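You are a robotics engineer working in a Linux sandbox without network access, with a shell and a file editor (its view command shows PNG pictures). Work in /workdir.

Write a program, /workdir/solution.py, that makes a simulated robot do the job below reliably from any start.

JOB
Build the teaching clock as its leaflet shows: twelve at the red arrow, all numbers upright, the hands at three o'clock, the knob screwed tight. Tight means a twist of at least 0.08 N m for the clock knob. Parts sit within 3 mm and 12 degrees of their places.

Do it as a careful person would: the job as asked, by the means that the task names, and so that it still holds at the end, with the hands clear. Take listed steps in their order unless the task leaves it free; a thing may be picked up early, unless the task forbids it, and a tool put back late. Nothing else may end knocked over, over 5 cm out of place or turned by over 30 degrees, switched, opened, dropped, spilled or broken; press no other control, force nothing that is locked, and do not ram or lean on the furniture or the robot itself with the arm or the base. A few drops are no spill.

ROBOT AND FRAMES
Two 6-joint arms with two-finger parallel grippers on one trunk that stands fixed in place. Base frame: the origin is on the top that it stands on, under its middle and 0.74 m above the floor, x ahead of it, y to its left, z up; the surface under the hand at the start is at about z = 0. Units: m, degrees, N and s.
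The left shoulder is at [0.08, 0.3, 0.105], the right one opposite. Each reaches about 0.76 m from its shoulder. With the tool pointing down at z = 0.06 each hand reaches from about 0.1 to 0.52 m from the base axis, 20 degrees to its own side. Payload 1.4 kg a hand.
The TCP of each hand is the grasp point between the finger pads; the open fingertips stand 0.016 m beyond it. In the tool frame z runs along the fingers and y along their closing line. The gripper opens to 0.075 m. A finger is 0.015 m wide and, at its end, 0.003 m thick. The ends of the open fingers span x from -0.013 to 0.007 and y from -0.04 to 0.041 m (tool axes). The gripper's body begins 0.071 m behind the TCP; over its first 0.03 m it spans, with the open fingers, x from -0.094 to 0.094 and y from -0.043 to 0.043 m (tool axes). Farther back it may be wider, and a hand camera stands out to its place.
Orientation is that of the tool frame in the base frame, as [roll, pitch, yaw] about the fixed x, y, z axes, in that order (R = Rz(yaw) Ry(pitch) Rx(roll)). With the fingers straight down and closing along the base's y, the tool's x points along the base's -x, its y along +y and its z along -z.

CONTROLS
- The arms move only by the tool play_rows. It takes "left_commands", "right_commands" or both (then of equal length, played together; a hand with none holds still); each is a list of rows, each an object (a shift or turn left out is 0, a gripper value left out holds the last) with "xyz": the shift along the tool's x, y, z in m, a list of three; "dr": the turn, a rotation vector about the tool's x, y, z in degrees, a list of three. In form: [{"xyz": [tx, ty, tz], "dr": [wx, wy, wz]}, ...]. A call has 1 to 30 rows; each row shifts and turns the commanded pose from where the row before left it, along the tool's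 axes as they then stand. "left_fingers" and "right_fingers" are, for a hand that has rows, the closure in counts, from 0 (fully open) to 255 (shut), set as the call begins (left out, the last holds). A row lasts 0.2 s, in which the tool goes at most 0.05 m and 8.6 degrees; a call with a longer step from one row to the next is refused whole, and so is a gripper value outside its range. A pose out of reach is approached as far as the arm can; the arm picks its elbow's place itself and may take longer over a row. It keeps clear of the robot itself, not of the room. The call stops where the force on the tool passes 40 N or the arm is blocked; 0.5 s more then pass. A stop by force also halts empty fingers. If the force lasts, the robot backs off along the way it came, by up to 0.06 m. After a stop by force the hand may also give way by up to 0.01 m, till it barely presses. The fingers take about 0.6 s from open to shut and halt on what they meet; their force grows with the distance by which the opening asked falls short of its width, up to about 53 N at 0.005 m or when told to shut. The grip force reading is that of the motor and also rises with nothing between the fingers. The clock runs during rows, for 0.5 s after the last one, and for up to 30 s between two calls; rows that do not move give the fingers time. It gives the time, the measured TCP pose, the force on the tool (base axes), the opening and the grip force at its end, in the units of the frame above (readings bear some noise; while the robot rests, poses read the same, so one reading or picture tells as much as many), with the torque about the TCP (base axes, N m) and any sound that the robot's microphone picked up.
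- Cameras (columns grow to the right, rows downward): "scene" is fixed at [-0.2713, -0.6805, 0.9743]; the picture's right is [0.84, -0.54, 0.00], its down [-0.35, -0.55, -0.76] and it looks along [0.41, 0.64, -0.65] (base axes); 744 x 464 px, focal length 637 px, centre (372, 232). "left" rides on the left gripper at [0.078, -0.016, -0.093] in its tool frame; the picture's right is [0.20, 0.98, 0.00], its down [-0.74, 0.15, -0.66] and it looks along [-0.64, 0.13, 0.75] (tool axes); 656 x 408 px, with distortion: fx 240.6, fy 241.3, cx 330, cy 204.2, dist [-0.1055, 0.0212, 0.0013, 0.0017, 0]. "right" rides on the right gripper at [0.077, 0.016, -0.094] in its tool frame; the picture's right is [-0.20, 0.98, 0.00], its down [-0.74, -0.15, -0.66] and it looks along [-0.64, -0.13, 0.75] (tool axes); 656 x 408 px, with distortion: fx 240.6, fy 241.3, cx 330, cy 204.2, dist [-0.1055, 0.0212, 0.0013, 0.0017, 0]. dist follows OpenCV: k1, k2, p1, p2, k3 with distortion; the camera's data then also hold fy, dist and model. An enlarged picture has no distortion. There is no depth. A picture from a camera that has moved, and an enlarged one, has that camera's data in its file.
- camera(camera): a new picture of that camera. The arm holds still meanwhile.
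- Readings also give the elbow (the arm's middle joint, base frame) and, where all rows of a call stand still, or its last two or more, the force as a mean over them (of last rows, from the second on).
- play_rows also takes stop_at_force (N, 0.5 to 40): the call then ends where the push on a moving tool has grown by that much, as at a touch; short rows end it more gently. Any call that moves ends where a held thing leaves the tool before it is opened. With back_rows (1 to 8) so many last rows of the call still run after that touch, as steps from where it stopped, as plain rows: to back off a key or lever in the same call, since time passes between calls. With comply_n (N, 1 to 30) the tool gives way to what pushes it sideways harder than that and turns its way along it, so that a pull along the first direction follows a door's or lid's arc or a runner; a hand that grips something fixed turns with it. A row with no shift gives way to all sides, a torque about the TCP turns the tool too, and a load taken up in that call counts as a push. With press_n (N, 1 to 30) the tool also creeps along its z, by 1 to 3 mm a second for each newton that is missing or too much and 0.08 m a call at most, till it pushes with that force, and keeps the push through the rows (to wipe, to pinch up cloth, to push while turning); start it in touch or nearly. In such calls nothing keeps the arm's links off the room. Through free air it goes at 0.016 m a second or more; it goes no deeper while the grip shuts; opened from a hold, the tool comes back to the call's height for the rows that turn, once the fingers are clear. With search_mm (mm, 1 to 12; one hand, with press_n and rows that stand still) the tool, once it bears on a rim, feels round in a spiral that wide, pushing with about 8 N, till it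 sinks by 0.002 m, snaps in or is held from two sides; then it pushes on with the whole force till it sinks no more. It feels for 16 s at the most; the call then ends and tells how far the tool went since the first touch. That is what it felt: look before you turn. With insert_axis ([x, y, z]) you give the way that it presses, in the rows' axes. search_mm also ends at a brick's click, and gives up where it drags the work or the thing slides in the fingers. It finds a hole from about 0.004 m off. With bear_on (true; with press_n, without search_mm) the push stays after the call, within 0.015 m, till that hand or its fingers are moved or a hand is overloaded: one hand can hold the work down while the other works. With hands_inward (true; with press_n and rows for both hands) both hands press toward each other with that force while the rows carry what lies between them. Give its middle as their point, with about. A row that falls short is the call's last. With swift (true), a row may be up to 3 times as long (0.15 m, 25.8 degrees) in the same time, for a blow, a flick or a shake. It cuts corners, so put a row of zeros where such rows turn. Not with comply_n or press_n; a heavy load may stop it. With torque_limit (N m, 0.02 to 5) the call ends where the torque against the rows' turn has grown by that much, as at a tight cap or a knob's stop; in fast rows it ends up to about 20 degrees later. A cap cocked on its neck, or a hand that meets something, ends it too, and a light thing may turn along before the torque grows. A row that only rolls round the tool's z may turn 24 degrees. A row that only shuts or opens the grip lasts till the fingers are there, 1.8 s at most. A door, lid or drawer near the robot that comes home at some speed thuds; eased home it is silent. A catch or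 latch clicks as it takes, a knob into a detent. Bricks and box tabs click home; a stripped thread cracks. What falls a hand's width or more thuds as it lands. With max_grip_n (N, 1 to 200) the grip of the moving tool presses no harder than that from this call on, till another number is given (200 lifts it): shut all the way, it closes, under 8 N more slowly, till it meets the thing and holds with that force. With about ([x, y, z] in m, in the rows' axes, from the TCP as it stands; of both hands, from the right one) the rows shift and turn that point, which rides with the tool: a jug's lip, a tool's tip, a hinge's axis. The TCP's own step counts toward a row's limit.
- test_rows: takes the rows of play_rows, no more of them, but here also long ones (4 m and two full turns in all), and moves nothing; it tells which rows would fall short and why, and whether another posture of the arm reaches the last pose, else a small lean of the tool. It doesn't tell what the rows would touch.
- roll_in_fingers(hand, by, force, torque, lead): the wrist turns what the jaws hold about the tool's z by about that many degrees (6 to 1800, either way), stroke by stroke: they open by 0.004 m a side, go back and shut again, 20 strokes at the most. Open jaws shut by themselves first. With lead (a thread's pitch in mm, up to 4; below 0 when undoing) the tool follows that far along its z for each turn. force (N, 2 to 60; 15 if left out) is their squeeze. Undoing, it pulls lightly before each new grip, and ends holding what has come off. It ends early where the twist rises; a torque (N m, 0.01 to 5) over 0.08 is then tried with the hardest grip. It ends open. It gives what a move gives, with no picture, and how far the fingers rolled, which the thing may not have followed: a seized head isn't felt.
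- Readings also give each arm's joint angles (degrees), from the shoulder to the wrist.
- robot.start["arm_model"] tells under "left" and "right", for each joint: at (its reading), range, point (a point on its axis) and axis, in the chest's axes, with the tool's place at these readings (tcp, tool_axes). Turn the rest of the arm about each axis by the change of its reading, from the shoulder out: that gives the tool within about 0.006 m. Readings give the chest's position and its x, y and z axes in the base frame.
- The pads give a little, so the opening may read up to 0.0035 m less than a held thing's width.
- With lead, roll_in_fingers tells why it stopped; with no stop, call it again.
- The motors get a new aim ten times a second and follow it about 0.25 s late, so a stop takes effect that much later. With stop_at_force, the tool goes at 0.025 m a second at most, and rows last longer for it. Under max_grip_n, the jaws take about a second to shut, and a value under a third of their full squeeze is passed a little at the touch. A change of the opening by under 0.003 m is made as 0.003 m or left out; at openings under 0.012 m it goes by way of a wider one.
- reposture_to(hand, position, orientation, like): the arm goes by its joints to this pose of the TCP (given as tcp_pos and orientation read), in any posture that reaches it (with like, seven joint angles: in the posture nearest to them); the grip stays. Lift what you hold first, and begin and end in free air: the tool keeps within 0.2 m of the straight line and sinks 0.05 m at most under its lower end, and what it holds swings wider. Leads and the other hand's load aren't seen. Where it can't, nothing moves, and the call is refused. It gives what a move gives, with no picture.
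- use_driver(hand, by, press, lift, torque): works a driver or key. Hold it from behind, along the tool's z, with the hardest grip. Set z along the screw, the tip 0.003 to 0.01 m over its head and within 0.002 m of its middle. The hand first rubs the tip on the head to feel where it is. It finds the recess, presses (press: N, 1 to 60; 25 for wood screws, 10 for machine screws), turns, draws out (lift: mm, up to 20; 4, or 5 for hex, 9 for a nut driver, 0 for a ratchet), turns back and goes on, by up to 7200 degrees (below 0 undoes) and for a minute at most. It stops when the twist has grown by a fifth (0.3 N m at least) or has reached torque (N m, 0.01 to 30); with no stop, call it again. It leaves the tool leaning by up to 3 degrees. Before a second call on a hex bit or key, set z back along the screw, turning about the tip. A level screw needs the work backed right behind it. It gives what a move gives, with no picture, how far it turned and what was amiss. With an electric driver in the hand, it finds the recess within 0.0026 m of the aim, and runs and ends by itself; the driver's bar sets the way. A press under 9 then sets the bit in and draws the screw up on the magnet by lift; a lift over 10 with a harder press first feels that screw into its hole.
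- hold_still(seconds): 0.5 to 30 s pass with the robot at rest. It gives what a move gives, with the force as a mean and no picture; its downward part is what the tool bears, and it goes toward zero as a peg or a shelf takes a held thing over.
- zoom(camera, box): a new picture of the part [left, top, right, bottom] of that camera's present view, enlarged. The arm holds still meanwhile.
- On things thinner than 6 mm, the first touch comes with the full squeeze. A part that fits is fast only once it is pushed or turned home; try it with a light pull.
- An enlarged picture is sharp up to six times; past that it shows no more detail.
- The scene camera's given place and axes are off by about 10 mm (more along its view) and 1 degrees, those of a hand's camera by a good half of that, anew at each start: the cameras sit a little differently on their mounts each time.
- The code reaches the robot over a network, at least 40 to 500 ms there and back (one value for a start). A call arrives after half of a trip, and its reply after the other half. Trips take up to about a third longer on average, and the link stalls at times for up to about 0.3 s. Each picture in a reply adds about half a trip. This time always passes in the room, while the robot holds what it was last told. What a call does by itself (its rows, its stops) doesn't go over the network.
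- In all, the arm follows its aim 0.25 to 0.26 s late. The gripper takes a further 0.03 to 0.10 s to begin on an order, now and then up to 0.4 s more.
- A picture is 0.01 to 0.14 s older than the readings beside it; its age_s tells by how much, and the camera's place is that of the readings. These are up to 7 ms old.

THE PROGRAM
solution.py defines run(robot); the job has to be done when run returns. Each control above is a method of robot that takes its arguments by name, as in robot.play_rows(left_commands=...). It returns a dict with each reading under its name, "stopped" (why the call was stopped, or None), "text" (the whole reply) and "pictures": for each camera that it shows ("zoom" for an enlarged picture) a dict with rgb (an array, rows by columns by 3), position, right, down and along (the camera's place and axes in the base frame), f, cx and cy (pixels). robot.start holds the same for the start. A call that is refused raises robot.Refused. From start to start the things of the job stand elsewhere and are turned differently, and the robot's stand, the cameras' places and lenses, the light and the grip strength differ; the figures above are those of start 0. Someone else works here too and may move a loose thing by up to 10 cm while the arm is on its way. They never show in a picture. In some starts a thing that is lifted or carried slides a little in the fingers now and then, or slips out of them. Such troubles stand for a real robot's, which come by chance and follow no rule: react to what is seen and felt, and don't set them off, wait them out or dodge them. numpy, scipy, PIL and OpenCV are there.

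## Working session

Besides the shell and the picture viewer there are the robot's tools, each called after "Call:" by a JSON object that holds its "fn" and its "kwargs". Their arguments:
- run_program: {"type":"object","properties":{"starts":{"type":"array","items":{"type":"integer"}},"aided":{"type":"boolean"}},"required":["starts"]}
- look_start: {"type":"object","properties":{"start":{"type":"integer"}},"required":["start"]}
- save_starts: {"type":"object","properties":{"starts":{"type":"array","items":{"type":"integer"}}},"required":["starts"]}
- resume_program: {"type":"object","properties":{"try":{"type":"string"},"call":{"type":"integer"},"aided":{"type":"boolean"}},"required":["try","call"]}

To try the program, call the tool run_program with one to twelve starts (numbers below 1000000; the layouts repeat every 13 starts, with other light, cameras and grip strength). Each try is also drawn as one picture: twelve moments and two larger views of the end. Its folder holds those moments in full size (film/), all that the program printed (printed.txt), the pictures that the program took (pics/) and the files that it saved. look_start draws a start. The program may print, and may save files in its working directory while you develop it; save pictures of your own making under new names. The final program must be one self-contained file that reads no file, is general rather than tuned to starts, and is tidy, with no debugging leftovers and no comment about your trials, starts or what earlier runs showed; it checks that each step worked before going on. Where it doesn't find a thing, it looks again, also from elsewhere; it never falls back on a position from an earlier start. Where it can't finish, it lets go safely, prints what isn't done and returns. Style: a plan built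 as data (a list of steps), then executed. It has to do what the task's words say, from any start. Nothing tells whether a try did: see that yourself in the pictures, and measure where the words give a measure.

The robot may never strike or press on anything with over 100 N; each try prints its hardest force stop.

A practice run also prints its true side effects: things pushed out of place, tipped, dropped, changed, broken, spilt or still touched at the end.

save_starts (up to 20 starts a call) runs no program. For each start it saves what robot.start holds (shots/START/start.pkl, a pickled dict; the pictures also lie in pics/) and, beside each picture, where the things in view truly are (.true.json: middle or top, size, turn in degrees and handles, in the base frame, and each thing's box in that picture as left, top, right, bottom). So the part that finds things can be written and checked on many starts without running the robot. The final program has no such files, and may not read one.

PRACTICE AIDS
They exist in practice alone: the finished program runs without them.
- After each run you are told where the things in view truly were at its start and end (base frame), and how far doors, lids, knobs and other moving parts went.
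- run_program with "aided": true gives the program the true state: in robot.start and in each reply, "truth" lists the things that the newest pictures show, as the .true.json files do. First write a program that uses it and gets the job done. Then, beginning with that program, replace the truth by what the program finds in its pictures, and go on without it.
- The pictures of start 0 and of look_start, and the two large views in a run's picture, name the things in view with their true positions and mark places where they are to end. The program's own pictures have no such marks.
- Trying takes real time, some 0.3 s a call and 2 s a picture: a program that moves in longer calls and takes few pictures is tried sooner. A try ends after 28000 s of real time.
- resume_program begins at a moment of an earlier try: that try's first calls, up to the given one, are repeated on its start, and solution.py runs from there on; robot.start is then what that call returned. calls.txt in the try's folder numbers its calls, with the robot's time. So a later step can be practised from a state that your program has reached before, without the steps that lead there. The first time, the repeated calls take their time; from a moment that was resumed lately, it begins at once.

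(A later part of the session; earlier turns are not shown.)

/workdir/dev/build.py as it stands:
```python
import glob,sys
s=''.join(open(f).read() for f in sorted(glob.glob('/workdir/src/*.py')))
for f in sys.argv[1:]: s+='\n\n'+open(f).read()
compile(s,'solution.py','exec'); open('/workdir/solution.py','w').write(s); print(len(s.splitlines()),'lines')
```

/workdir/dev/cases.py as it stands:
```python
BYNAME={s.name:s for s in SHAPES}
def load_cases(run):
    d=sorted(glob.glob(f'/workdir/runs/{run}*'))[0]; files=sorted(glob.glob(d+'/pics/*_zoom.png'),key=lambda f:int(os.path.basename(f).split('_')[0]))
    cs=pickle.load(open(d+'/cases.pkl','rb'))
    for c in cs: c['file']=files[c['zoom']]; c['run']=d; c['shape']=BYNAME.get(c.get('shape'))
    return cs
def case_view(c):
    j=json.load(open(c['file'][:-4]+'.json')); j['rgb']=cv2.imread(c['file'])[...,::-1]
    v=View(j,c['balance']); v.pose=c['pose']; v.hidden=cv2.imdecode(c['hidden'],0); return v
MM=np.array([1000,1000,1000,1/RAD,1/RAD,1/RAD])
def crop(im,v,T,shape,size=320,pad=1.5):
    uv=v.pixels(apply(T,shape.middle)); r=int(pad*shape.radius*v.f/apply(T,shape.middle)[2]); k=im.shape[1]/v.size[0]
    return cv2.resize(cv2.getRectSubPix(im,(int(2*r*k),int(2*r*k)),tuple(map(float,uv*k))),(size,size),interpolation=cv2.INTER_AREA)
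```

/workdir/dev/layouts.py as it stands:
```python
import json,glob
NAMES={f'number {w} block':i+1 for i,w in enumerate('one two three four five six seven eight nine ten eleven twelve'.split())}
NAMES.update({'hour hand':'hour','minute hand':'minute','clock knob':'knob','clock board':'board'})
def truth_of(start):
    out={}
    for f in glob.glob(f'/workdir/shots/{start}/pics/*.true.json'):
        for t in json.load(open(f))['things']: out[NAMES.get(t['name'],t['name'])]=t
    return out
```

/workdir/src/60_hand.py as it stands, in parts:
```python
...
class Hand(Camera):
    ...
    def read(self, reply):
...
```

```bash
cd /workdir; cat tmp/feas.py; echo ------; cat tmp/feas2.py; echo ------; cat dev/lib.py; echo -----; cat dev/rec.py; echo ----; cat dev/dragtest.py; cat src/20_kit.py; ls shots runs
```

```text
exec(open('/workdir/dev/lib.py').read())
import sys
KEY={**{i+1:BLOCKS[i] for i in range(12)},'hour':HOUR_HAND,'minute':MINUTE_HAND,'knob':KNOB}
def setup(n):
    class R: pass
    r=R(); r.start=pickle.load(open(f'/workdir/shots/{n}/start.pkl','rb')); w=Builder(r)
    t=truth_of(n)
    w.room.seen[:]=True; w.room.height[:]=0; w.room.distance=None
    for k,v in t.items():
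        T=flat(*v['centre'][:2],v['yaw']*RAD)
        if 'board' in str(k): w.calibration.restart_board(T); w.board_known=True
        elif k in KEY: w.loose[KEY[k]]=T@flat(*-KEY[k].middle[:2])
    for h in w.hands: h.q=RAD*np.array([-30,-12,105,75,90,0])
    return w,t
if __name__=='__main__':
  for n in map(int,sys.argv[1:]):
    w,t=setup(n); out=[]
    for shape in SHAPES:
        if shape not in w.loose: out.append(f'{shape.name}:?'); w.seated.append(shape); continue
        T=w.loose[shape]; grips=grips_of(shape,T)
        take=np.concatenate([w.grip_costs(h,shape,T,grips,GRIP_PLAY) for h in w.hands])
        seat=np.concatenate([w.seat_costs(h,shape,grips) for h in w.hands])
        both=(take+seat).min()
        tag='NOGRIP' if np.isinf(take.min()) else 'relay' if both>=take.min()+seat.min()+2.2 else 'hard' if both>5 else None
        if tag: out.append(f"{shape.name}({T[0,3]*100:.0f},{T[1,3]*100:.0f}) {tag} {take.min():.1f}+{seat.min():.1f}/{both:.1f}")
        del w.loose[shape]; w.seated.append(shape)
    print(n,'board',np.round(w.board[:2,3]*100),round(yaw_of(w.board)/RAD),'; '.join(out),flush=True)
------
exec(open('/workdir/tmp/feas.py').read().split("if __name__")[0])
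for n,k in ((0,7),(3,'hour'),(4,6),(4,'minute'),(22,2),(22,9),(22,'minute'),(7,5),(7,6),(6,1)):
    w,t=setup(n); w.room.table[:]=True; t0=time.time()
    for s in SHAPES[:SHAPES.index(KEY[k])]: w.loose.pop(s,None)
    o=list(w.pushes(KEY[k]))
    if not o: print(n,k,'none',len(w.slides(KEY[k]))); continue
    c,h,T,d,a=min(o,key=lambda o:o[0]); print(n,k,len(o),round(c,1),h.name,'lean',round(180-tilt_of(T)/RAD),np.round(h.solve(T)/RAD),'dir',d,a,'tip-mid',1000*(apply(T,(-0.002,0,0.016))-apply(w.loose[KEY[k]],KEY[k].middle)),'gaps',w.space(h,0.0,[KEY[k]]).gaps(h.solve(T),True)*1000,round(time.time()-t0,1))
------
import glob,pickle,sys,json,time,os
for f in sorted(glob.glob('/workdir/src/*.py')): exec(compile(open(f).read(),f,'exec'))
sys.path.insert(0,'/workdir/tmp')
from mont import mont
np.set_printoptions(suppress=True,linewidth=200,precision=3)
def rpose(r,h): return frame(Rotation.from_euler('xyz',r[h+'_orientation'],degrees=True).as_matrix(), r[h+'_tcp_pos'])
exec(open('/workdir/dev/dbg.py').read())
exec(open('/workdir/dev/layouts.py').read())
def undist(p,k=1.0):
    if 'dist' not in p: return p
    K=np.array([[p['f'],0,p['cx']-.5],[0,p['fy'],p['cy']-.5],[0,0,1]]); K2=K.copy(); K2[1,1]=K2[0,0]=p['f']*k
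    q=dict(p); q['rgb']=cv2.undistort(p['rgb'],K,p['dist'],None,K2); q['f']=p['f']*k; del q['dist']; return q
from scipy.optimize import least_squares
exec(open('/workdir/dev/cases.py').read())
-----
# ---- development recorder (not part of the final program)
import pickle, time, traceback, functools
np.set_printoptions(suppress=True, linewidth=220, precision=1)
NAMES={f'number {w} block':BLOCKS[i] for i,w in enumerate('one two three four five six seven eight nine ten eleven twelve'.split())}
NAMES.update({'hour hand':HOUR_HAND,'minute hand':MINUTE_HAND,'clock knob':KNOB,'clock board':'board'})
MM=np.array([1000,1000,1000,1/RAD,1/RAD,1/RAD])
class Recorder:
    def __init__(s,robot):
        s.robot=robot; s.start=robot.start; s.Refused=robot.Refused; s.log=[]; s.truth={}; s.note(robot.start); s.n=0; s.text=[]; s.cases=[]; s.zooms=0
    def note(s,r):
        for t in r.get('truth') or []: s.truth[NAMES.get(t['name'],t['name'])]=t
    def true_pose(s,k):
        t=s.truth[k]; T=flat(*t['centre'][:2],t['yaw']*RAD)
        return T if k=='board' else T@flat(*-k.middle[:2])
    def __getattr__(s,name):
        f=getattr(s.robot,name)
        def call(**k):
            r=f(**k); s.note(r); s.n+=1; s.zooms+=name=='zoom'
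            d=dict(r); d['pictures']={c:{a:(cv2.imencode('.jpg',b,[1,98,cv2.IMWRITE_JPEG_SAMPLING_FACTOR,cv2.IMWRITE_JPEG_SAMPLING_FACTOR_444])[1] if 0 else b.shape) if a=='rgb' else b for a,b in p.items()} for c,p in (r.get('pictures') or {}).items()}
            s.log.append((name,k,d))
            if r.get('stopped'): say('STOPPED',r['stopped'])
            elif name!='zoom' and len(r.get('text',''))>0:
                extra=[l for l in r['text'].split('\n') if l.strip() and not l.startswith(('left_','right_','clock','chest','truth')) and 'joints allow' not in l and 'every row' not in l]
                if extra: say('TEXT',' / '.join(extra)[:300])
            return r
        return call
    def save(s):
        pickle.dump((s.start,s.log),open('log.pkl','wb')); pickle.dump(s.cases,open('cases.pkl','wb')); open('trace.txt','w').write('\n'.join(s.text)+'\n')
REC=None
def say(*a):
    l=f'[{REC.n}] '+' '.join(str(round(float(x),2)) if isinstance(x,(float,np.floating)) else str(x) for x in a); REC.text.append(l)
    if type(REC.robot).__name__=='Dry': print(l)
def spy(cls,name,show):
    f=getattr(cls,name)
    @functools.wraps(f)
    def g(*a,**k):
        r=f(*a,**k)
        try: m=show(r,*a,**k)
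        except Exception as e: m=('spy failed',repr(e))
        if m is not None: say(name,*m)
        return r
    setattr(cls,name,g)
def terr(s,T):
    t=REC.truth.get(s)
    if not t: return 'no truth'
    return 'err',(apply(T,s.middle)-t['centre'])*1000,'yaw',round(wrap(yaw_of(T)-t['yaw']*RAD)/RAD),'tilt',round(tilt_of(T)/RAD),t.get('tilt')
spy(Surveyor,'see_board',lambda r,w,v,*a:(v.camera.name,None) if not r else (v.camera.name,'sup',r.support,r.count,'surprise',w.calibration.surprise,'board',w.calibration.errors('board')*[1000,1000,1/RAD]))
spy(Surveyor,'see_load',lambda r,w,v,h,*a,**k:(None,) if not r else ('sup',r.support,'held',step_of(h.load[1]@frame(turn(1,np.pi)))*MM,'open',h.opening*1000))
spy(Surveyor,'see_part',lambda r,w,v,s,*a:None if r else (s.name,'LOST'))
spy(Surveyor,'note',lambda r,w,s,T:(s.name,*terr(s,T)))
spy(Surveyor,'identify',lambda r,w,v,*a,**k:(v.camera.name,'missing',[s.name for s in SHAPES if s not in w.loose and s not in w.seated],'strangers',[(c,np.round(p[:2]*100).tolist()) for c,p in w.strangers]) if k.get('enlarge',True) else None)
spy(Surveyor,'learn_fingers',lambda r,w,h:(h.name,r,step_of(h.mount@h.grip)*MM) if not h.calibrated else None)
spy(Surveyor,'see_seated',lambda r,w,v,s,b:(s.name,None if r is None else step_of(r)*MM))
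spy(Workshop,'look',lambda r,w,c:(c.name,))
spy(Builder,'sight_seat',lambda r,w,h,*a:(None,) if r is None else (step_of(inv(h.load[0].seat)@r)*MM,'F',h.force))
spy(Builder,'plan_strokes',lambda r,w:(r[0].name,180-tilt_of(r[1])/RAD,r[2]/RAD,r[3]/RAD))
spy(Builder,'orbit',lambda r,w,h,s,a,*x,**k:(a/RAD,k,h.reply[h.name+'_wrist_torque']))
spy(Hand,'glide',lambda r,h,P,*a,**k:(h.name,'miss',(h.pose[:3,3]-P[-1][:3,3])*1000,rotvec(h.pose[:3,:3]@P[-1][:3,:3].T)/RAD,'F',h.force))
spy(Hand,'follow',lambda r,h,c,*a,**k:(h.name,len(c),'q',np.round(h.q/RAD),'miss',(h.pose[:3,3]-h.real(c[-1])[:3,3])*1000))

def keep(kind,v,**k):
    REC.cases.append(dict(kind=kind,n=REC.n,zoom=v.zoom,pose=v.pose,hidden=cv2.imencode('.png',v.hidden)[1],balance=v.camera.balance,camera=v.camera.name,**k))
def before(cls,name,do):
    f=getattr(cls,name)
    def g(*a,**k):
        do(*a,**k); return f(*a,**k)
    setattr(cls,name,g)
spy(Camera,'snap',lambda r,*a:setattr(r,'zoom',REC.zooms-1))
before(Surveyor,'see_load',lambda w,v,h,sunk=0,fresh=False:keep('load',v,fresh=fresh,shape=h.load[0].name,tool=h.grip,held=h.load[1],sunk=sunk))
before(Surveyor,'see_part',lambda w,v,s:keep('part',v,shape=s.name,T=w.loose[s]))
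before(Surveyor,'see_board',lambda w,v,*a:keep('board',v,T=w.board,seated=[s.name for s in w.seated]))
before(Surveyor,'see_seated',lambda w,v,s,b:keep('seated',v,shape=s.name,board=b and b.pose,seated=[s.name for s in w.seated]))
before(Room,'take',lambda w,v:keep('look',v))
before(Handler,'pick',lambda w,h,s,g:say('PICK',s.name,h.name,'width',g.width*1000,'cost',g.cost))
before(Handler,'put_down',lambda w,h:say('PUT DOWN',h.load[0].name))
spy(Handler,'push',lambda r,w,s:(s.name,r,REC.truth.get(s,{}).get('centre'),REC.truth.get(s,{}).get('tilt')))
_recognise=recognise
def recognise(view,blob,shapes,level=0.0):
    r=_recognise(view,blob,shapes,level)
    keep('recognise',view,colour=blob.colour,middle=blob.middle,level=level,result=r and (r[0],r[1].name,r[2].pose),truth={getattr(k,'name',k):t for k,t in REC.truth.items()})
    say('recognise',blob.colour,blob.middle[:2]*100,r and (r[1].name,round(float(r[0]),2),round(float(r[2].support),2)))
    return r
_Trouble=Trouble
class Trouble(_Trouble):
    def __init__(s,t): super().__init__(t); say('TROUBLE',t); REC.troubles.append(f'{REC.n}:{t[:60]}')
_attempt=attempt
def attempt(b,step):
    global BUILDER; BUILDER=b
    if not(step.action.__name__=='seat' and step.arguments[0] in b.seated): say('STEP',step.title,'clock',max(h.reply['clock'] for h in b.hands),'cpu',time.process_time())
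    if STOP_AT and STOP_AT in step.title: raise StopIteration
    return _attempt(b,step)
STOP_AT=None
_run=run
def run(robot):
    global REC
    REC=Recorder(robot); REC.troubles=[]
    try: _run(REC)
    except StopIteration: finish(BUILDER)
    except Exception:
        say(traceback.format_exc()); print(REC.text[-1][-900:])
    r=BUILDER.room; pickle.dump(dict(height=r.height,indoors=r.indoors,cleared=r.cleared,table=r.table),open('room.pkl','wb'))
    REC.save(); print(REC.n,'calls',REC.zooms,'pics',round(time.process_time()),'cpu;',REC.troubles)
def finish(b):
    bad=[(s.name,)+terr(s,T) for s,T in b.loose.items() if s in REC.truth and (norm(apply(T,s.middle)-REC.truth[s]['centre'])>0.012 or (s is not KNOB and abs(wrap(yaw_of(T)-REC.truth[s]['yaw']*RAD))>0.2))]
    print('missing',[s.name for s in SHAPES if s not in b.loose],'bad',bad,'strangers',[(c,np.round(p[:2]*100).tolist()) for c,p in b.strangers])
----
_mp=make_plan
def drag_hard(b):
    for shape in SHAPES:
        for i in range(5):
            b.search([shape],3)
            if shape not in b.loose: break
            T=levelled(b.loose[shape]); g=grips_of(shape,T)
            take=min(b.grip_costs(h,shape,T,g,GRIP_PLAY).min() for h in b.hands) if g else np.inf
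            if take<3.2 or not is_upright(T): break
            say('HARD',shape.name,take,T[:3,3]*100)
            try:
                if not b.push(shape): say('NO DRAG'); break
            except Trouble: b.recover()
def make_plan(b): return _mp(b)[:5]+[Step('drag hard',drag_hard,tries=1)]


# ---------------------------------------------------------------------------
# The kit, as its leaflet shows it. Twelve o'clock is +y in every part's frame.
# ---------------------------------------------------------------------------

BOARD_RADIUS, BOARD_TOP, BOARD_BEVEL = 0.1248, 0.018, 0.0012
DIAL_RADIUS, DIAL_TOP = 0.068, 0.0183
POCKET_RING, POCKET_FLOOR, POCKET_PLAY = 0.095, 0.009, 0.00065
POST_TOP = 0.049
ARROW = np.array([(0.0, 0.0638), (-0.0108, 0.0421), (0.0108, 0.0421)])


def ellipse(a, b, count=48):
    return heading(np.arange(count) * 2 * np.pi / count) * (a, b)


def box(a, b):
    return np.array([(a, b), (-a, b), (-a, -b), (a, -b)])


def edge_normals(outline):
    along = unit(np.roll(outline, -1, 0) - outline)
    return along[:, ::-1] * (1, -1)


def grown(outline, by):
    """The anticlockwise polygon with every side moved outward."""
    after = edge_normals(outline)
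    before = np.roll(after, 1, 0)
    return outline + by * (after + before) / (1 + (after * before).sum(1))[:, None]


def samples(outline, spacing, inset=0.0):
    """Points spread along a closed polygon, with the outward normal at each."""
    ends = np.roll(outline, -1, 0)
    length = norm(ends - outline)
    total = np.concatenate([[0], np.cumsum(length)])
    count = max(int(total[-1] / spacing), 4)
    at = (np.arange(count) + 0.5) * total[-1] / count
    side = np.searchsorted(total, at) - 1
    run = at - total[side]
    keep = (length[side] < 4 * inset) | ((run > inset) & (run < length[side] - inset))
    points = outline[side] + (ends - outline)[side] * (run / length[side])[:, None]
    return points[keep], edge_normals(outline)[side][keep]


OUTLINES = {
    "diamond": ellipse(0.0175, 0.0215, 4),
    "circle": ellipse(0.0165, 0.0165),
    "square": box(0.0145, 0.0145),
    "oblong": box(0.012, 0.018),
    "hexagon": ellipse(0.018, 0.018, 6),
    "oval": ellipse(0.0195, 0.0135),
}
BLOCK_SHAPES = ["diamond", "circle", "square", "oblong", "hexagon", "oval",
                "circle", "diamond", "oblong", "hexagon", "oval", "square"]
BLOCK_COLOURS = ["red", "orange", "yellow", "green", "blue", "purple"] * 2


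def pocket_centre(number):
    return POCKET_RING * heading(np.pi / 2 - number * np.pi / 6)
runs:
002_start1
003_start0
004_start0
006_start0
007_start0
008_start3
009_start11
009_start3
010_start11
010_start3
011_start11
011_start3
012_start11
013_start11
014_start11
015_start3
016_start3
017_start0
018_start22
018_start4
018_start5
018_start7
019_start0
019_start1
020_start22
020_start4
021_start1
022_start4
023_start4
024_start1
025_start0
025_start22
025_start3
025_start4
026_start10
026_start11
026_start12
026_start2
026_start5
026_start6
026_start7
026_start8
027_start11
028_start11
029_start11
030_start0

shots:
0
1
10
11
12
13
15
17
2
20
22
3
4
5
6
7
8
```

```bash
cd /workdir; python dev/build.py; cat src/10_geometry.py | sed -n 60,160p; cat src/32_fingers.py | sed -n 1,45p; cat src/34_parts.py | sed -n 1,132p
```

```text
2741 lines

def shifted(T, dx=0.0, dy=0.0, dz=0.0):
    return frame(T[:3, :3], T[:3, 3] + (dx, dy, dz))


def yaw_of(T):
    return np.arctan2(T[1, 0] - T[0, 1], T[0, 0] + T[1, 1])


def tilt_of(T):
    return np.arccos(np.clip(T[2, 2], -1, 1))


def wrap(angle):
    return (angle + np.pi) % (2 * np.pi) - np.pi


def heading(angle):
    return np.stack([np.cos(angle), np.sin(angle)], -1)


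def lift(xy, z):
    xy = np.asarray(xy, float)
    return np.concatenate([xy, np.broadcast_to(z, xy.shape[:-1])[..., None]], -1)


def norm(v):
    return np.linalg.norm(v, axis=-1)


def unit(v):
    return v / np.maximum(norm(v), 1e-12)[..., None]


def tool_pose(point, yaw, lean=0.0):
    """Fingers down at point, the camera looking along yaw; lean tips them that way."""
    R = turn(2, yaw) @ turn(1, np.pi - np.asarray(lean))
    return frame(R, point)


# ---------------------------------------------------------------------------
# Arm kinematics
# ---------------------------------------------------------------------------

SIDES = {"left": 1, "right": -1}
JOINT_RANGE = RAD * np.array([[-148, 173], [-88, 118], [2, 175], [-88, 88], [2, 178], [-118, 118]])
MOUNT = np.array([0.06, 0.3, 0.105])
SHOULDER, UPPER_ARM, FOREARM, ELBOW_CRANK, WRIST = 0.02, 0.264, 0.245, 0.06, 0.074
TCP_OFFSET = np.array([0.044, 0.0, 0.1663])


def mount_of(side):
    return MOUNT * (1, SIDES[side], 1)


def links(side, q):
    """Frames of turret, upper arm, forearm, wrist, wrist pivot and tool at joint angles q."""
    s, q = SIDES[side], np.asarray(q)
    turret = frame(turn(2, -s * q[..., 0]), mount_of(side))
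    upper = turret @ frame(turn(1, q[..., 1]), (SHOULDER, 0, 0))
    fore = upper @ frame(turn(1, q[..., 2]), (0, 0, UPPER_ARM))
    wrist = fore @ frame(turn(1, q[..., 3]), (-ELBOW_CRANK, 0, FOREARM))
    pivot = wrist @ frame(turn(0, -s * (q[..., 4] - np.pi / 2)), (0, 0, WRIST))
    tool = pivot @ frame(turn(2, -s * q[..., 5])) @ frame(p=TCP_OFFSET)
    return turret, upper, fore, wrist, pivot, tool


def forward(side, q):
    return links(side, q)[-1]


def inverse(side, T):
    """Joint angles for tool poses T; NaN where the arm is too short."""
    s, R = SIDES[side], T[..., :3, :3]
    pivot = T[..., :3, 3] - R @ TCP_OFFSET - mount_of(side)
    azimuth = np.arctan2(pivot[..., 1], pivot[..., 0])
    local = turn(2, -azimuth) @ R
    pitch = np.arctan2(local[..., 0, 2], local[..., 2, 2]) % (2 * np.pi)
    swing = -np.arcsin(np.clip(local[..., 1, 2], -1, 1))
    rest = turn(0, -swing) @ turn(1, -pitch) @ local
    roll = np.arctan2(rest[..., 1, 0], rest[..., 0, 0])
    out = np.hypot(pivot[..., 0], pivot[..., 1]) - SHOULDER - WRIST * np.sin(pitch)
    up = pivot[..., 2] - WRIST * np.cos(pitch)
    fore = np.hypot(FOREARM, ELBOW_CRANK)
    cosine = (out ** 2 + up ** 2 - UPPER_ARM ** 2 - fore ** 2) / (2 * UPPER_ARM * fore)
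    bend = np.arccos(np.where(abs(cosine) <= 1, cosine, np.nan))
    shoulder = np.arctan2(out, up) - np.arctan2(fore * np.sin(bend), UPPER_ARM + fore * cosine)
    elbow = bend + np.arctan2(ELBOW_CRANK, FOREARM)
    return np.stack([-s * azimuth, shoulder, elbow, pitch - shoulder - elbow,
                     np.pi / 2 - s * swing, -s * roll], -1)


def joint_margin(q):
    """Distance to the nearest joint stop; negative when out of range or reach."""
    margin = np.minimum(q - JOINT_RANGE[:, 0], JOINT_RANGE[:, 1] - q).min(-1)
    return np.nan_to_num(margin, nan=-1.0)


# ---------------------------------------------------------------------------
# Silhouettes, and the fingers in a hand's own picture
# ---------------------------------------------------------------------------

FULL_OPENING, FINGER_END = 0.075, 0.016
FINGER_SECTIONS = [  # z, far x, near x, inner y, outer y
    (0.016, -0.0083, 0.0032, 0.0, 0.0028),
    (-0.010, -0.0285, 0.0035, 0.0, 0.0077),
    (-0.050, -0.0380, 0.0040, 0.002, 0.0247),
    (-0.072, -0.0490, 0.0040, 0.002, 0.0247),
]


def finger_pieces(opening):
    """Convex pieces of both fingers in the tool's frame, from the tips up."""
    rings = [np.array([(near, inner, z), (near, outer, z), (far, 0.002, z), (far, 0.0, z)])
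             for z, far, near, inner, outer in FINGER_SECTIONS]
    return [(np.vstack(pair) + (0, opening / 2, 0)) * (1, side, 1)
            for pair in zip(rings, rings[1:]) for side in (1, -1)]


def prism(outline, bottom, top):
    return np.vstack([lift(outline, bottom), lift(outline, top)])


def silhouette(pieces, eye, spacing, inset=0.0, drawn=None):
    """Points on the outline of a body of convex pieces as seen from eye, with their directions."""
    ahead = unit(np.vstack(pieces).mean(0) - eye)
    right = unit(np.cross(ahead, (0.3, 0.9, 0.1)))
    axes = np.stack([right, np.cross(ahead, right)], 1)

    def seen(points):
        return (points - eye) @ axes / np.maximum((points - eye) @ ahead, 1e-3)[:, None]

    rims = [p[cv2.convexHull(np.float32(1e3 * seen(p)), returnPoints=False)[:, 0]] for p in pieces]
    found = []
    for rim in rims[:drawn]:
        sides = np.roll(rim, -1, 0) - rim
        length = norm(sides)
        total = np.concatenate([[0], np.cumsum(length)])
        at = np.arange(spacing / 2, total[-1], spacing)
        side = np.searchsorted(total, at) - 1
        run = at - total[side]


# ---------------------------------------------------------------------------
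# The parts, and how they are told apart and located in a picture
# ---------------------------------------------------------------------------

def beyond(points, outline):
    """How far the points lie outside a convex outline."""
    return ((points[..., None, :] - outline) * edge_normals(outline)).sum(-1).max(-1)


class Shape:
    """A kind of part: upright convex prisms on z = 0, with a colour and a seat on the board."""

    def __init__(self, name, colour, outlines, height, seat, rounding, numeral=()):
        self.name, self.colour, self.outlines, self.height = name, colour, outlines, height
        self.seat, self.rounding = seat, rounding
        self.pieces = [prism(o, 0, height) for o in outlines]
        self.corners = np.vstack(self.pieces)
        self.middle = (self.corners.min(0) + self.corners.max(0)) / 2
        self.radius = norm(self.corners - self.middle).max()
        self.numeral = [np.array(stroke.split(), float).reshape(-1, 2) * 1e-4 for stroke in numeral]
        self.is_round = np.ptp(norm(outlines[-1])) < 1e-6 and len(outlines[-1]) > 8
        self.symmetry = 1 if not numeral else 24 if self.is_round else self.turns_that_fit(outlines[0])
        self.ink = -1 if colour == "yellow" else 1
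        rim = []
        for outline in outlines:
            points, normals = samples(outline, 0.0012, 0.0008)
            free = np.all([beyond(points, o) > 0.001 for o in outlines if o is not outline] + [points[:, 0] < 1], 0)
            rim.append(np.stack([points - rounding * normals, normals])[:, free])
        self.rim, self.normals = np.concatenate(rim, 1)
        self.uprights = [corner for o in outlines if len(o) <= 6
                         for corner in zip(grown(o, -0.3 * rounding), np.roll(edge_normals(o), 1, 0), edge_normals(o))
                         if norm(corner[0]) > 0.012]

    @staticmethod
    def turns_that_fit(outline):
        return max(n for n in (1, 2, 4, 6) if beyond(outline @ turn(2, 2 * np.pi / n)[:2, :2], outline).max() < 1e-4)

    def paint(self, colours):
        return likeness(tint(colours), self.colour)

    def model(self, eye, reach):
        """From afar the outline of the paint; from near by every edge, as glare and shade spoil the colour."""
        def against_background(inner, outer):
            return (self.paint(inner) > 0.5) & (self.paint(outer) < 0.5)

        def painted(inner, outer):
            return self.paint(inner) > 0.3

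        def in_view(points):
            at_top = points[:, :2] + (eye - points)[:, :2] * (top - points[:, 2:]) / max(eye[2], 2 * top)
            return np.all([beyond(at_top, outline) > -r for outline in self.outlines], 0)

        r, top = self.rounding, self.height - self.rounding
        facing = (unit(eye - lift(self.rim, top))[:, :2] * self.normals).sum(1)
        overlook = unit(eye - (0, 0, top))[2]
        far, near = facing < 0, facing > 0.06
        foot = (facing > 0.2 * (reach < 0.003)) & in_view(lift(self.rim + r * self.normals, r))
        if reach >= 0.003:
            return [level_edges(self.rim[side], self.normals[side], z, self.paint, against_background, bulge=r)
                    for side, z in ((far, top), (foot, r))]
        face = np.clip(overlook / 0.3, 0, 1)
        edges = [
            level_edges(self.rim[far], self.normals[far], top, any_change, bulge=r, weight=max(face, 0.01), blur=1.5e-4),
            level_edges(self.rim[foot], self.normals[foot], r, any_change, painted, bulge=r, blur=1.5e-4),
            level_edges(self.rim[near] + 0.7 * r * self.normals[near], self.normals[near], top + 0.7 * r,
                        any_change, weight=0.6 if self.numeral else 0.25, blur=3e-4),
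        ]
        for corner, before, after in self.uprights:
            points = lift(np.tile(corner, (int(self.height / 0.0012) - 2, 1)), 0.0)
            points[:, 2] = np.linspace(0.002, self.height - 0.002, len(points))
            shown = np.array([before, after]) @ unit(eye - points.mean(0))[:2]
            if shown.max() > 0.2 and abs(shown).min() > 0.03:
                points = points[in_view(points + lift(2 * r * unit(before + after), 0))]
                outward = np.tile(lift(unit(before + after), 0), (len(points), 1))
                upward = np.tile((0, 0, 1), (len(points), 1))
                edges.append(Edges(points, outward, upward, any_change, weight=0.5, blur=3e-4))
        if self.numeral and face > 0:
            points, normals = map(np.vstack, zip(*[samples(s, 0.001, 0.0003) for s in self.numeral]))
            edges.append(level_edges(points, normals, self.height + 0.0005, lambda c: 2 * self.ink * brightness(c),
                                     weight=0.4 * face, blur=1.5e-4))
        return edges


class Pointer(Shape):
    """A clock hand: a hub with a hole, and a blade whose tip shows best how it is tilted."""

    def __init__(self, name, colour, length, seat):
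        blade = np.array([(0.0065, 0), (0.0065, length - 0.0117), (0, length), (-0.0065, length - 0.0117), (-0.0065, 0)])
        super().__init__(name, colour, [ellipse(0.0128, 0.0128), blade], 0.01, seat, 0.0002)
        self.length = length
        repeats = np.where(self.rim[:, 1] > length - 0.0117, 3, 1)
        self.rim, self.normals = np.repeat(self.rim, repeats, 0), np.repeat(self.normals, repeats, 0)

    def model(self, eye, reach):
        edges = super().model(eye, reach)
        if reach < 0.003 and unit(eye)[2] > 0.5:
            around, bore = heading(np.arange(24) * 15 * RAD), 0.0043
            bottom, top = 0.0008, self.height - 0.0008
            lit = around[norm(bore * around + eye[:2] * (top - bottom) / eye[2]) < bore]
            edges += [level_edges(bore * around, around, top, any_change, weight=0.6, blur=2e-4),
                      level_edges(bore * lit, lit, bottom, any_change, blur=1.5e-4)]
        return edges


class Knob(Shape):
    """Pale and fluted, with a flat disc on top."""

    def model(self, eye, reach):
        around, top = heading(np.arange(48) * 7.5 * RAD), 0.0117
        body = np.vstack([prism(0.0131 * around, 0, 0.0128), lift(top * around, self.height)])
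        outline = silhouette([body], eye, 0.0012)
        if reach >= 0.003:
            return [Edges(*outline, lambda c: 2 * brightness(c), lambda a, b: is_plain(a))]
        near = around[around @ unit(eye)[:2] > -0.2]
        return [Edges(*outline, any_change, lambda a, b: is_plain(a), blur=2.5e-4),
                level_edges(top * near, near, self.height, lambda c: 3 * brightness(c), weight=0.5, blur=1.5e-4)]


def block(number):
    seat = flat(*pocket_centre(number), 0, POCKET_FLOOR)
    return Shape(f"block {number}", BLOCK_COLOURS[number - 1], [OUTLINES[BLOCK_SHAPES[number - 1]]],
                 0.025, seat, 0.0006, NUMERALS.get(number, ()))


BLOCKS = [block(number) for number in range(1, 13)]
HOUR_HAND = Pointer("hour hand", "red", 0.044, flat(0, 0, -np.pi / 2, DIAL_TOP))
MINUTE_HAND = Pointer("minute hand", "blue", 0.065, flat(0, 0, 0, DIAL_TOP + 0.01))
KNOB = Knob("knob", "grey", [ellipse(0.0135, 0.0135)], 0.015, flat(0, 0, 0, DIAL_TOP + 0.021), 0.0005)
POINTERS = [HOUR_HAND, MINUTE_HAND]
SHAPES = BLOCKS + POINTERS + [KNOB]
```

```bash
cd /workdir; cat > tmp/lay.py <<'E'
exec(open('/workdir/dev/lib.py').read())
for n in map(int,sys.argv[1:]):
    t=truth_of(n)
    print(n,'; '.join(f"{k}({v['centre'][0]*100:.1f},{v['centre'][1]*100:.1f},{v['yaw']:.0f})" for k,v in t.items()))
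E
python tmp/lay.py 0 3 4 22; cat tmp/mont.py; cat dev/dbg.py; ls shots/4/pics
```

```text
0 board(30.5,12.7,-93); 1(46.9,-20.9,0); 2(13.3,54.7,-51); 3(30.9,-5.6,125); 4(38.7,41.8,-154); 5(15.5,-5.2,23); 6(28.4,-12.1,-107); 7(14.0,25.7,-173); 8(6.1,10.1,-133); 9(34.7,33.0,145); 10(15.4,-13.7,4); 12(23.9,61.4,82); minute(33.2,-25.5,-132); knob(30.3,56.0,8); long wall(25.7,-36.0,-90); long divider(21.5,-36.0,-90)
3 board(34.8,15.3,-71); 1(35.0,-16.7,32); 2(50.3,37.9,62); 3(14.6,-12.5,-118); 4(40.0,37.4,-76); 5(11.0,18.6,49); 6(10.8,5.1,69); 7(46.1,52.4,18); 8(32.2,-5.8,-173); 9(25.8,42.2,-54); 10(43.7,-11.4,178); 11(30.6,49.2,-4); 12(24.7,61.3,98); hour(11.8,40.7,-105); minute(24.6,-13.2,-68); knob(30.1,35.1,-59)
4 board(41.8,7.8,-24); 1(63.0,-25.9,-97); 2(17.5,-25.5,113); 3(64.5,15.7,-144); 4(21.3,-18.0,104); 5(44.6,-17.9,61); 6(70.1,4.3,147); 7(9.8,-14.2,161); 8(66.4,-8.2,74); 9(21.4,1.7,-150); 10(32.6,-17.3,106); 11(2.5,-14.4,-113); 12(8.8,2.4,45); hour(21.1,-7.1,-177); minute(77.9,7.8,13); knob(21.4,19.6,-13)
22 board(34.4,-7.5,-5); 1(27.9,12.9,-122); 2(73.6,-3.9,-17); 3(16.3,13.2,100); 4(45.3,14.3,166); 5(16.8,-11.6,-40); 6(35.9,12.9,168); 7(59.8,7.4,-83); 8(8.0,-3.2,-176); 9(79.4,7.5,-127); 10(23.2,21.3,-77); 11(42.8,22.8,-117); 12(55.3,26.2,63); hour(54.5,18.2,7); minute(3.1,10.3,170); knob(56.6,-0.6,148)
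import cv2,sys,numpy as np
def mont(ims,cols,out,scale=1.0):
    ims=[cv2.imread(x) if isinstance(x,str) else x for x in ims]
    H=max(i.shape[0] for i in ims);W=max(i.shape[1] for i in ims)
    ims=[cv2.copyMakeBorder(i,0,H-i.shape[0],0,W-i.shape[1],0) for i in ims]
    while len(ims)%cols: ims.append(ims[0]*0)
    M=np.vstack([np.hstack(ims[k:k+cols]) for k in range(0,len(ims),cols)])
    if scale!=1: M=cv2.resize(M,None,fx=scale,fy=scale,interpolation=cv2.INTER_AREA)
    cv2.imwrite(out,M)
if __name__=='__main__': mont(sys.argv[3:],int(sys.argv[1]),'/workdir/tmp/a.png',float(sys.argv[2]))
def draw_model(view,T,model,reach=0.001,im=None,zoom=1):
    if im is None:
        im=np.clip(view.rgb[...,::-1],0,255).astype(np.uint8).copy(); im[view.hidden>0]=im[view.hidden>0]//2+np.uint8([60,0,60])
        if zoom!=1: im=cv2.resize(im,None,fx=zoom,fy=zoom,interpolation=cv2.INTER_CUBIC)
    for e in model(inv(T)[:3,3],reach):
        if not len(e.points): continue
        f=find_edges(view,T,e,reach)
        if not f: continue
        uv=view.pixels(apply(T,f['points'])); miss=f['at']-(uv*f['across']).sum(1)
        for p,g,m,a,s,nz in zip(uv,f['good'],miss,f['across'],f['scale'],f['noise']):
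            p=(p+a*e.bulge*s+0.5)*zoom-0.5
            cv2.circle(im,(int(round(p[0]*16)),int(round(p[1]*16))),16,(0,255,0) if g and abs(m)<3*nz else ((0,255,255) if g else (0,0,255)),-1,cv2.LINE_AA,4)
    return im
000_left.json
000_left.png
000_left.true.json
000_right.json
000_right.png
000_right.true.json
000_scene.json
000_scene.png
000_scene.true.json
```

```bash
cd /workdir; python tmp/mont.py 2 1.0 shots/0/pics/000_scene.png shots/3/pics/000_scene.png shots/4/pics/000_scene.png shots/22/pics/000_scene.png; cat shots/22/pics/000_scene.true.json | head -c 1500; cat src/50_room.py
```

```text
{"time_s": 0.0, "things": [{"name": "clock board", "centre": [0.344, -0.075, 0.025], "size": [0.25, 0.25, 0.049], "yaw": -5.0, "tilt": 0, "foot_top_z": [0.0, 0.049], "box": [405, 214, 516, 304]}, {"name": "number one block", "centre": [0.279, 0.129, 0.013], "size": [0.035, 0.043, 0.025], "yaw": -122.0, "tilt": 0, "foot_top_z": [0.0, 0.025], "box": [372, 284, 387, 306]}, {"name": "number two block", "centre": [0.736, -0.039, 0.013], "size": [0.033, 0.033, 0.025], "yaw": -17.0, "tilt": 0, "foot_top_z": [0.0, 0.025], "box": [394, 146, 406, 160]}, {"name": "number three block", "centre": [0.163, 0.132, 0.013], "size": [0.029, 0.029, 0.025], "yaw": 100.0, "tilt": 0, "foot_top_z": [0.0, 0.025], "box": [382, 332, 402, 355]}, {"name": "number four block", "centre": [0.453, 0.143, 0.013], "size": [0.024, 0.036, 0.025], "yaw": 166.0, "tilt": 0, "foot_top_z": [0.0, 0.025], "box": [349, 229, 365, 243]}, {"name": "number five block", "centre": [0.168, -0.116, 0.013], "size": [0.036, 0.031, 0.025], "yaw": -40.0, "tilt": 0, "foot_top_z": [0.0, 0.025], "box": [498, 307, 518, 327]}, {"name": "number six block", "centre": [0.359, 0.129, 0.013], "size": [0.039, 0.027, 0.025], "yaw": 168.0, "tilt":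 0, "foot_top_z": [0.0, 0.025], "box": [365, 255, 377, 276]}, {"name": "number seven block", "centre": [0.598, 0.074, 0.013], "size": [0.033, 0.033, 0.025], "yaw": -83.0, "tilt": 0, "foot_top_z": [0.0, 0.025], "box": [365, 183, 378, 199]}, {"name": "number eight block", "centre": [0.08, -0.032, 0.013],

# ---------------------------------------------------------------------------
# What the arms have to keep clear of
# ---------------------------------------------------------------------------

FACES = 24
MAP_CELL, MAP_SPAN = 0.01, np.array([(-0.4, -1.0), (1.1, 1.1)])
MAP = np.stack(np.meshgrid(*[np.arange(a, b, MAP_CELL) for a, b in MAP_SPAN.T], indexing="ij"), -1)
LOWEST, TALLEST = 0.04, 0.28  # of the things that the room's map holds, walls aside


def cell_of(points):
    cells = np.clip((points[..., :2] - MAP_SPAN[0]) / MAP_CELL + 0.5, 0, np.array(MAP.shape[:2]) - 1).astype(int)
    return cells[..., 0], cells[..., 1]


def solid(corners, normals):
    """Planes that enclose the corners and face along the normals."""
    normals = np.resize(normals, (FACES + 1, 3))
    return lift(normals, -(corners @ normals.T).max(0))


def standing_solid(corners):
    """The upright prism round these corners."""
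    outline = corners[cv2.convexHull(np.float32(1e3 * corners[:, :2]), returnPoints=False)[:, 0], :2]
    normals = edge_normals(outline)
    longest = np.argsort(-norm(outline - np.roll(outline, -1, 0)))[:8]
    around = heading(np.arange(FACES - 8) * 2 * np.pi / (FACES - 8))
    return solid(corners, np.vstack([(0, 0, 1), lift(around, 0), lift(normals[longest], 0)]))


def board_solids(board):
    rim = lift(heading(np.arange(FACES) * 2 * np.pi / FACES), 0)
    return [solid(apply(board, prism(ellipse(radius, radius), 0, top)), np.vstack([(0, 0, 1), rim]))
            for radius, top in ((BOARD_RADIUS, BOARD_TOP), (0.004, POST_TOP))]


def solid_gaps(spheres, solids):
    if not len(solids):
        return np.ones(spheres.shape[:-1])
    planes = np.vstack(solids)
    depth = spheres[..., :3] @ planes[:, :3].T + planes[:, 3]
    return depth.reshape(spheres.shape[:-1] + (len(solids), FACES + 1)).max(-1).min(-1) - spheres[..., 3]


def large_patches(mask, share):
    labels, _ = ndimage.label(cv2.morphologyEx(np.uint8(mask), cv2.MORPH_OPEN, np.ones((3, 3), np.uint8)))
    sizes = np.bincount(labels.ravel())
    sizes[0] = 0
    return (sizes > share * mask.size)[labels]


def bare_table(view):
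    """Where the picture shows the table, which is a colder grey than walls and paper."""
    smooth = cv2.GaussianBlur(view.rgb, (0, 0), 1.5)
    warm, green = np.moveaxis(tint(smooth) @ np.array([(0.857, -0.515), (0.515, 0.857)]), -1, 0)
    dull = (view.hidden == 0) & (abs(green) < 0.025) & (smooth.mean(-1) > 0.45 * TABLE_GREY)
    cold = warm[dull & (abs(warm) < 0.012)]
    usual = np.clip(np.median(cold), -0.006, 0.003) if cold.size else 0.0
    return dull & (warm < usual + 0.011) & (warm > usual - 0.025)


def open_ground(view, bare):
    """The bare table, with the small things that lie on it and, from afar, the floor."""
    labels, _ = ndimage.label(~bare & (view.hidden == 0))
    ground = bare.copy()
    for index, window in enumerate(ndimage.find_objects(labels), 1):
        ends = np.array([(w.start, w.stop) for w in window[::-1]]).T
        if np.ptp(ends, axis=0).max() < 0.1 * view.scale(view.ground(ends.mean(0), 0)):
            ground[window] |= labels[window] == index
    if view.pose[2, 3] > 0.7:
        floor = large_patches(likeness(tint(view.rgb), "orange") + woodness(view.rgb) > 0.8, 0.03)
        ground |= cv2.dilate(np.uint8(floor), np.ones((9, 9), np.uint8)) > view.hidden
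        return large_patches(ground, 0.005)
    return large_patches(ground, 0.06)


class Room:
    """How high things can stand at most: no higher than the lowest ray that passed on to open ground."""

    def __init__(self, bodies):
        """bodies are balls within which the room is known to be free."""
        self.views = []
        from_feet = (norm(MAP[..., None, :] - FEET_BALLS[:, :2]) - FEET_BALLS[:, 3]).min(-1)
        under = norm(MAP[..., None, :] - bodies[:, :2]) < bodies[:, 3]
        self.cleared = from_feet < 0.01
        self.known = self.cleared | under.any(-1)
        self.ceiling = np.where(under, bodies[:, 2] - bodies[:, 3], TALLEST).min(-1).clip(LOWEST, TALLEST)
        self.ceiling[from_feet < 0.07] = 2 * LOWEST
        self.redraw()

    def redraw(self):
        self.seen, self.height, self.table = self.known.copy(), self.ceiling.copy(), np.zeros(MAP.shape[:2], bool)
        self.distance = None
        for view in self.views:
            view.camera.place(view)
            self.carve(view)

    def take(self, view):
        view.bare = bare_table(view)
        view.inset = cv2.distanceTransform(np.uint8(open_ground(view, view.bare)), cv2.DIST_L2, 3)
        self.views.append(view)
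        self.carve(view)

    def carve(self, view):
        def is_open(z):
            local = apply(inv(view.pose), lift(MAP, z))
            uv = view.pixels(local)
            wide = view.read(uv, view.inset) > view.camera.doubt * view.f
            return wide & view.inside(uv) & (local[..., 2] > 0.03) & (view.rays(uv)[..., 2] < -0.25)

        seen = is_open(0.0)
        self.seen |= seen
        self.table |= seen & (view.read(view.project(lift(MAP, 0.0)), np.uint8(view.bare)) > 0)
        self.height[seen] = 0.0
        for z in np.arange(LOWEST, TALLEST, 0.02):
            self.height[is_open(z) & (self.height > z)] = z
        self.distance = None

    def clear(self, point, radius):
        """Notes that nothing tall stands near that point."""
        near = norm(MAP - point[:2]) < radius
        if (near & ~self.cleared & (self.height > LOWEST)).any():
            self.distance = None
        self.cleared |= near

    @property
    def indoors(self):
        """The walls lie outside the hull of all ground that is known."""
        cells = np.argwhere(self.seen | self.cleared)[:, ::-1].astype(np.int32)
        return cv2.fillConvexPoly(np.zeros(MAP.shape[:2], np.uint8), cv2.convexHull(cells), 1) > 0

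    @property
    def inland(self):
        """The table, but for its edges and the surroundings of large things."""
        return ndimage.distance_transform_edt(ndimage.binary_closing(self.table, iterations=3)) > 0.05 / MAP_CELL

    def gaps(self, spheres):
        if self.distance is None:
            tops = np.where(self.indoors, self.height * (self.height > LOWEST) * ~self.cleared, np.inf)
            self.distance = ndimage.distance_transform_edt(np.arange(0, 0.4, MAP_CELL) + 0.001 > tops[..., None])
        cells = np.moveaxis(spheres[..., :3] - (*MAP_SPAN[0], 0), -1, 0) / MAP_CELL
        return MAP_CELL * ndimage.map_coordinates(self.distance, cells, order=1, mode="nearest") - spheres[..., 3]
```

View /workdir/tmp/a.png

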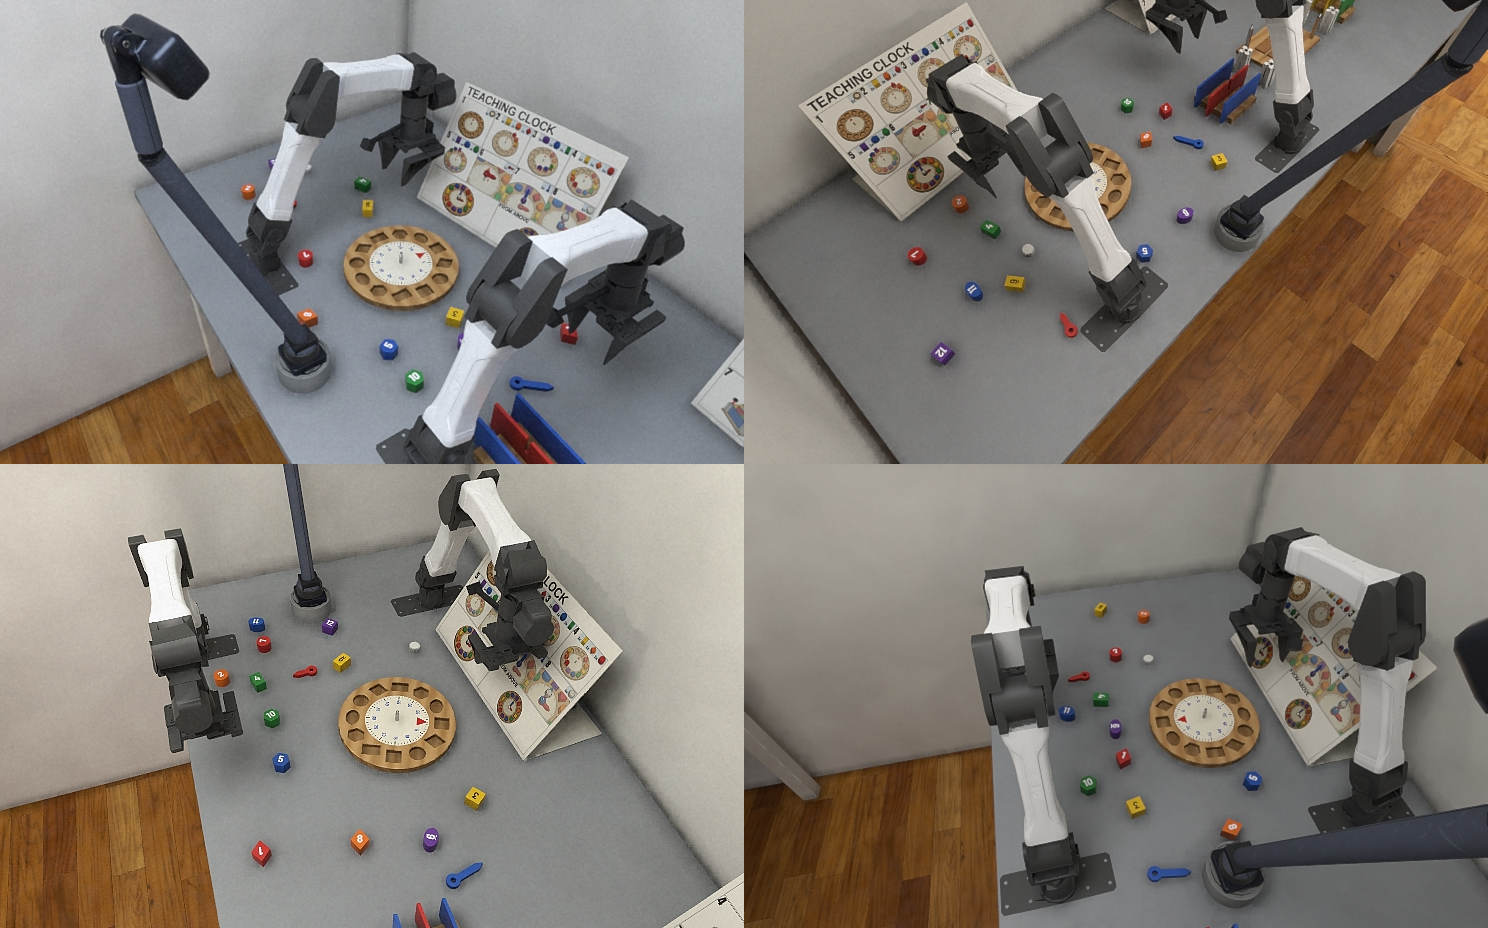

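```bash
cd /workdir; ls runs/022_start4 runs/023_start4 runs/025_start4 dev tmp | head -150; cat runs/022_start4/printed.txt | head -30; cat runs/023_start4/printed.txt | head -30
```

```text
dev:
build.py
cases.py
dbg.py
drag2.py
dragtest.py
dry.py
exp1.py
exp2.py
exp3.py
exp4.py
frict.py
glyphs.py
guard.py
kin0.py
layouts.py
lib.py
probe1.py
rec.py
resume.py
run7.py
stop1.py
sub.py

runs/022_start4:
calls.txt
cases.pkl
film
film.png
log.pkl
pics
printed.txt
room.pkl
solution.py
trace.txt

runs/023_start4:
calls.txt
cases.pkl
film
film.png
log.pkl
pics
printed.txt
room.pkl
solution.py
trace.txt

runs/025_start4:
calls.txt
cases.pkl
film
film.png
log.pkl
pics
printed.txt
room.pkl
solution.py
trace.txt

tmp:
a.png
b.png
ba.py
bposes.pkl
bposes2.pkl
cal.py
col.py
e1.py
e2.py
e3.py
e4.py
e5.py
e6.py
f1.py
fallback_024.py
feas.py
feas2.py
fp.pkl
g.py
g1.py
g2.py
g3.py
glyphs.pkl
glyphs2.pkl
glyphs3.pkl
guard.pkl
h1.py
k1.py
k2.py
kinlib.py
l1.py
l2.py
lay.py
m.py
mont.py
o.png
ortho.py
p1.py
rec2.py
rect.py
room.py
s1.py
s2.py
scenes0.png
scenes1.png
selfcol.pkl
show.py
t.py
t2.py
t3.py
t4.py
v.py
v1.py
v2.py
v3.py
v4.py
v5.py
v6.py
wb.py
116 calls 70 pics 28 cpu; []
185 calls 111 pics 28 cpu; []
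```

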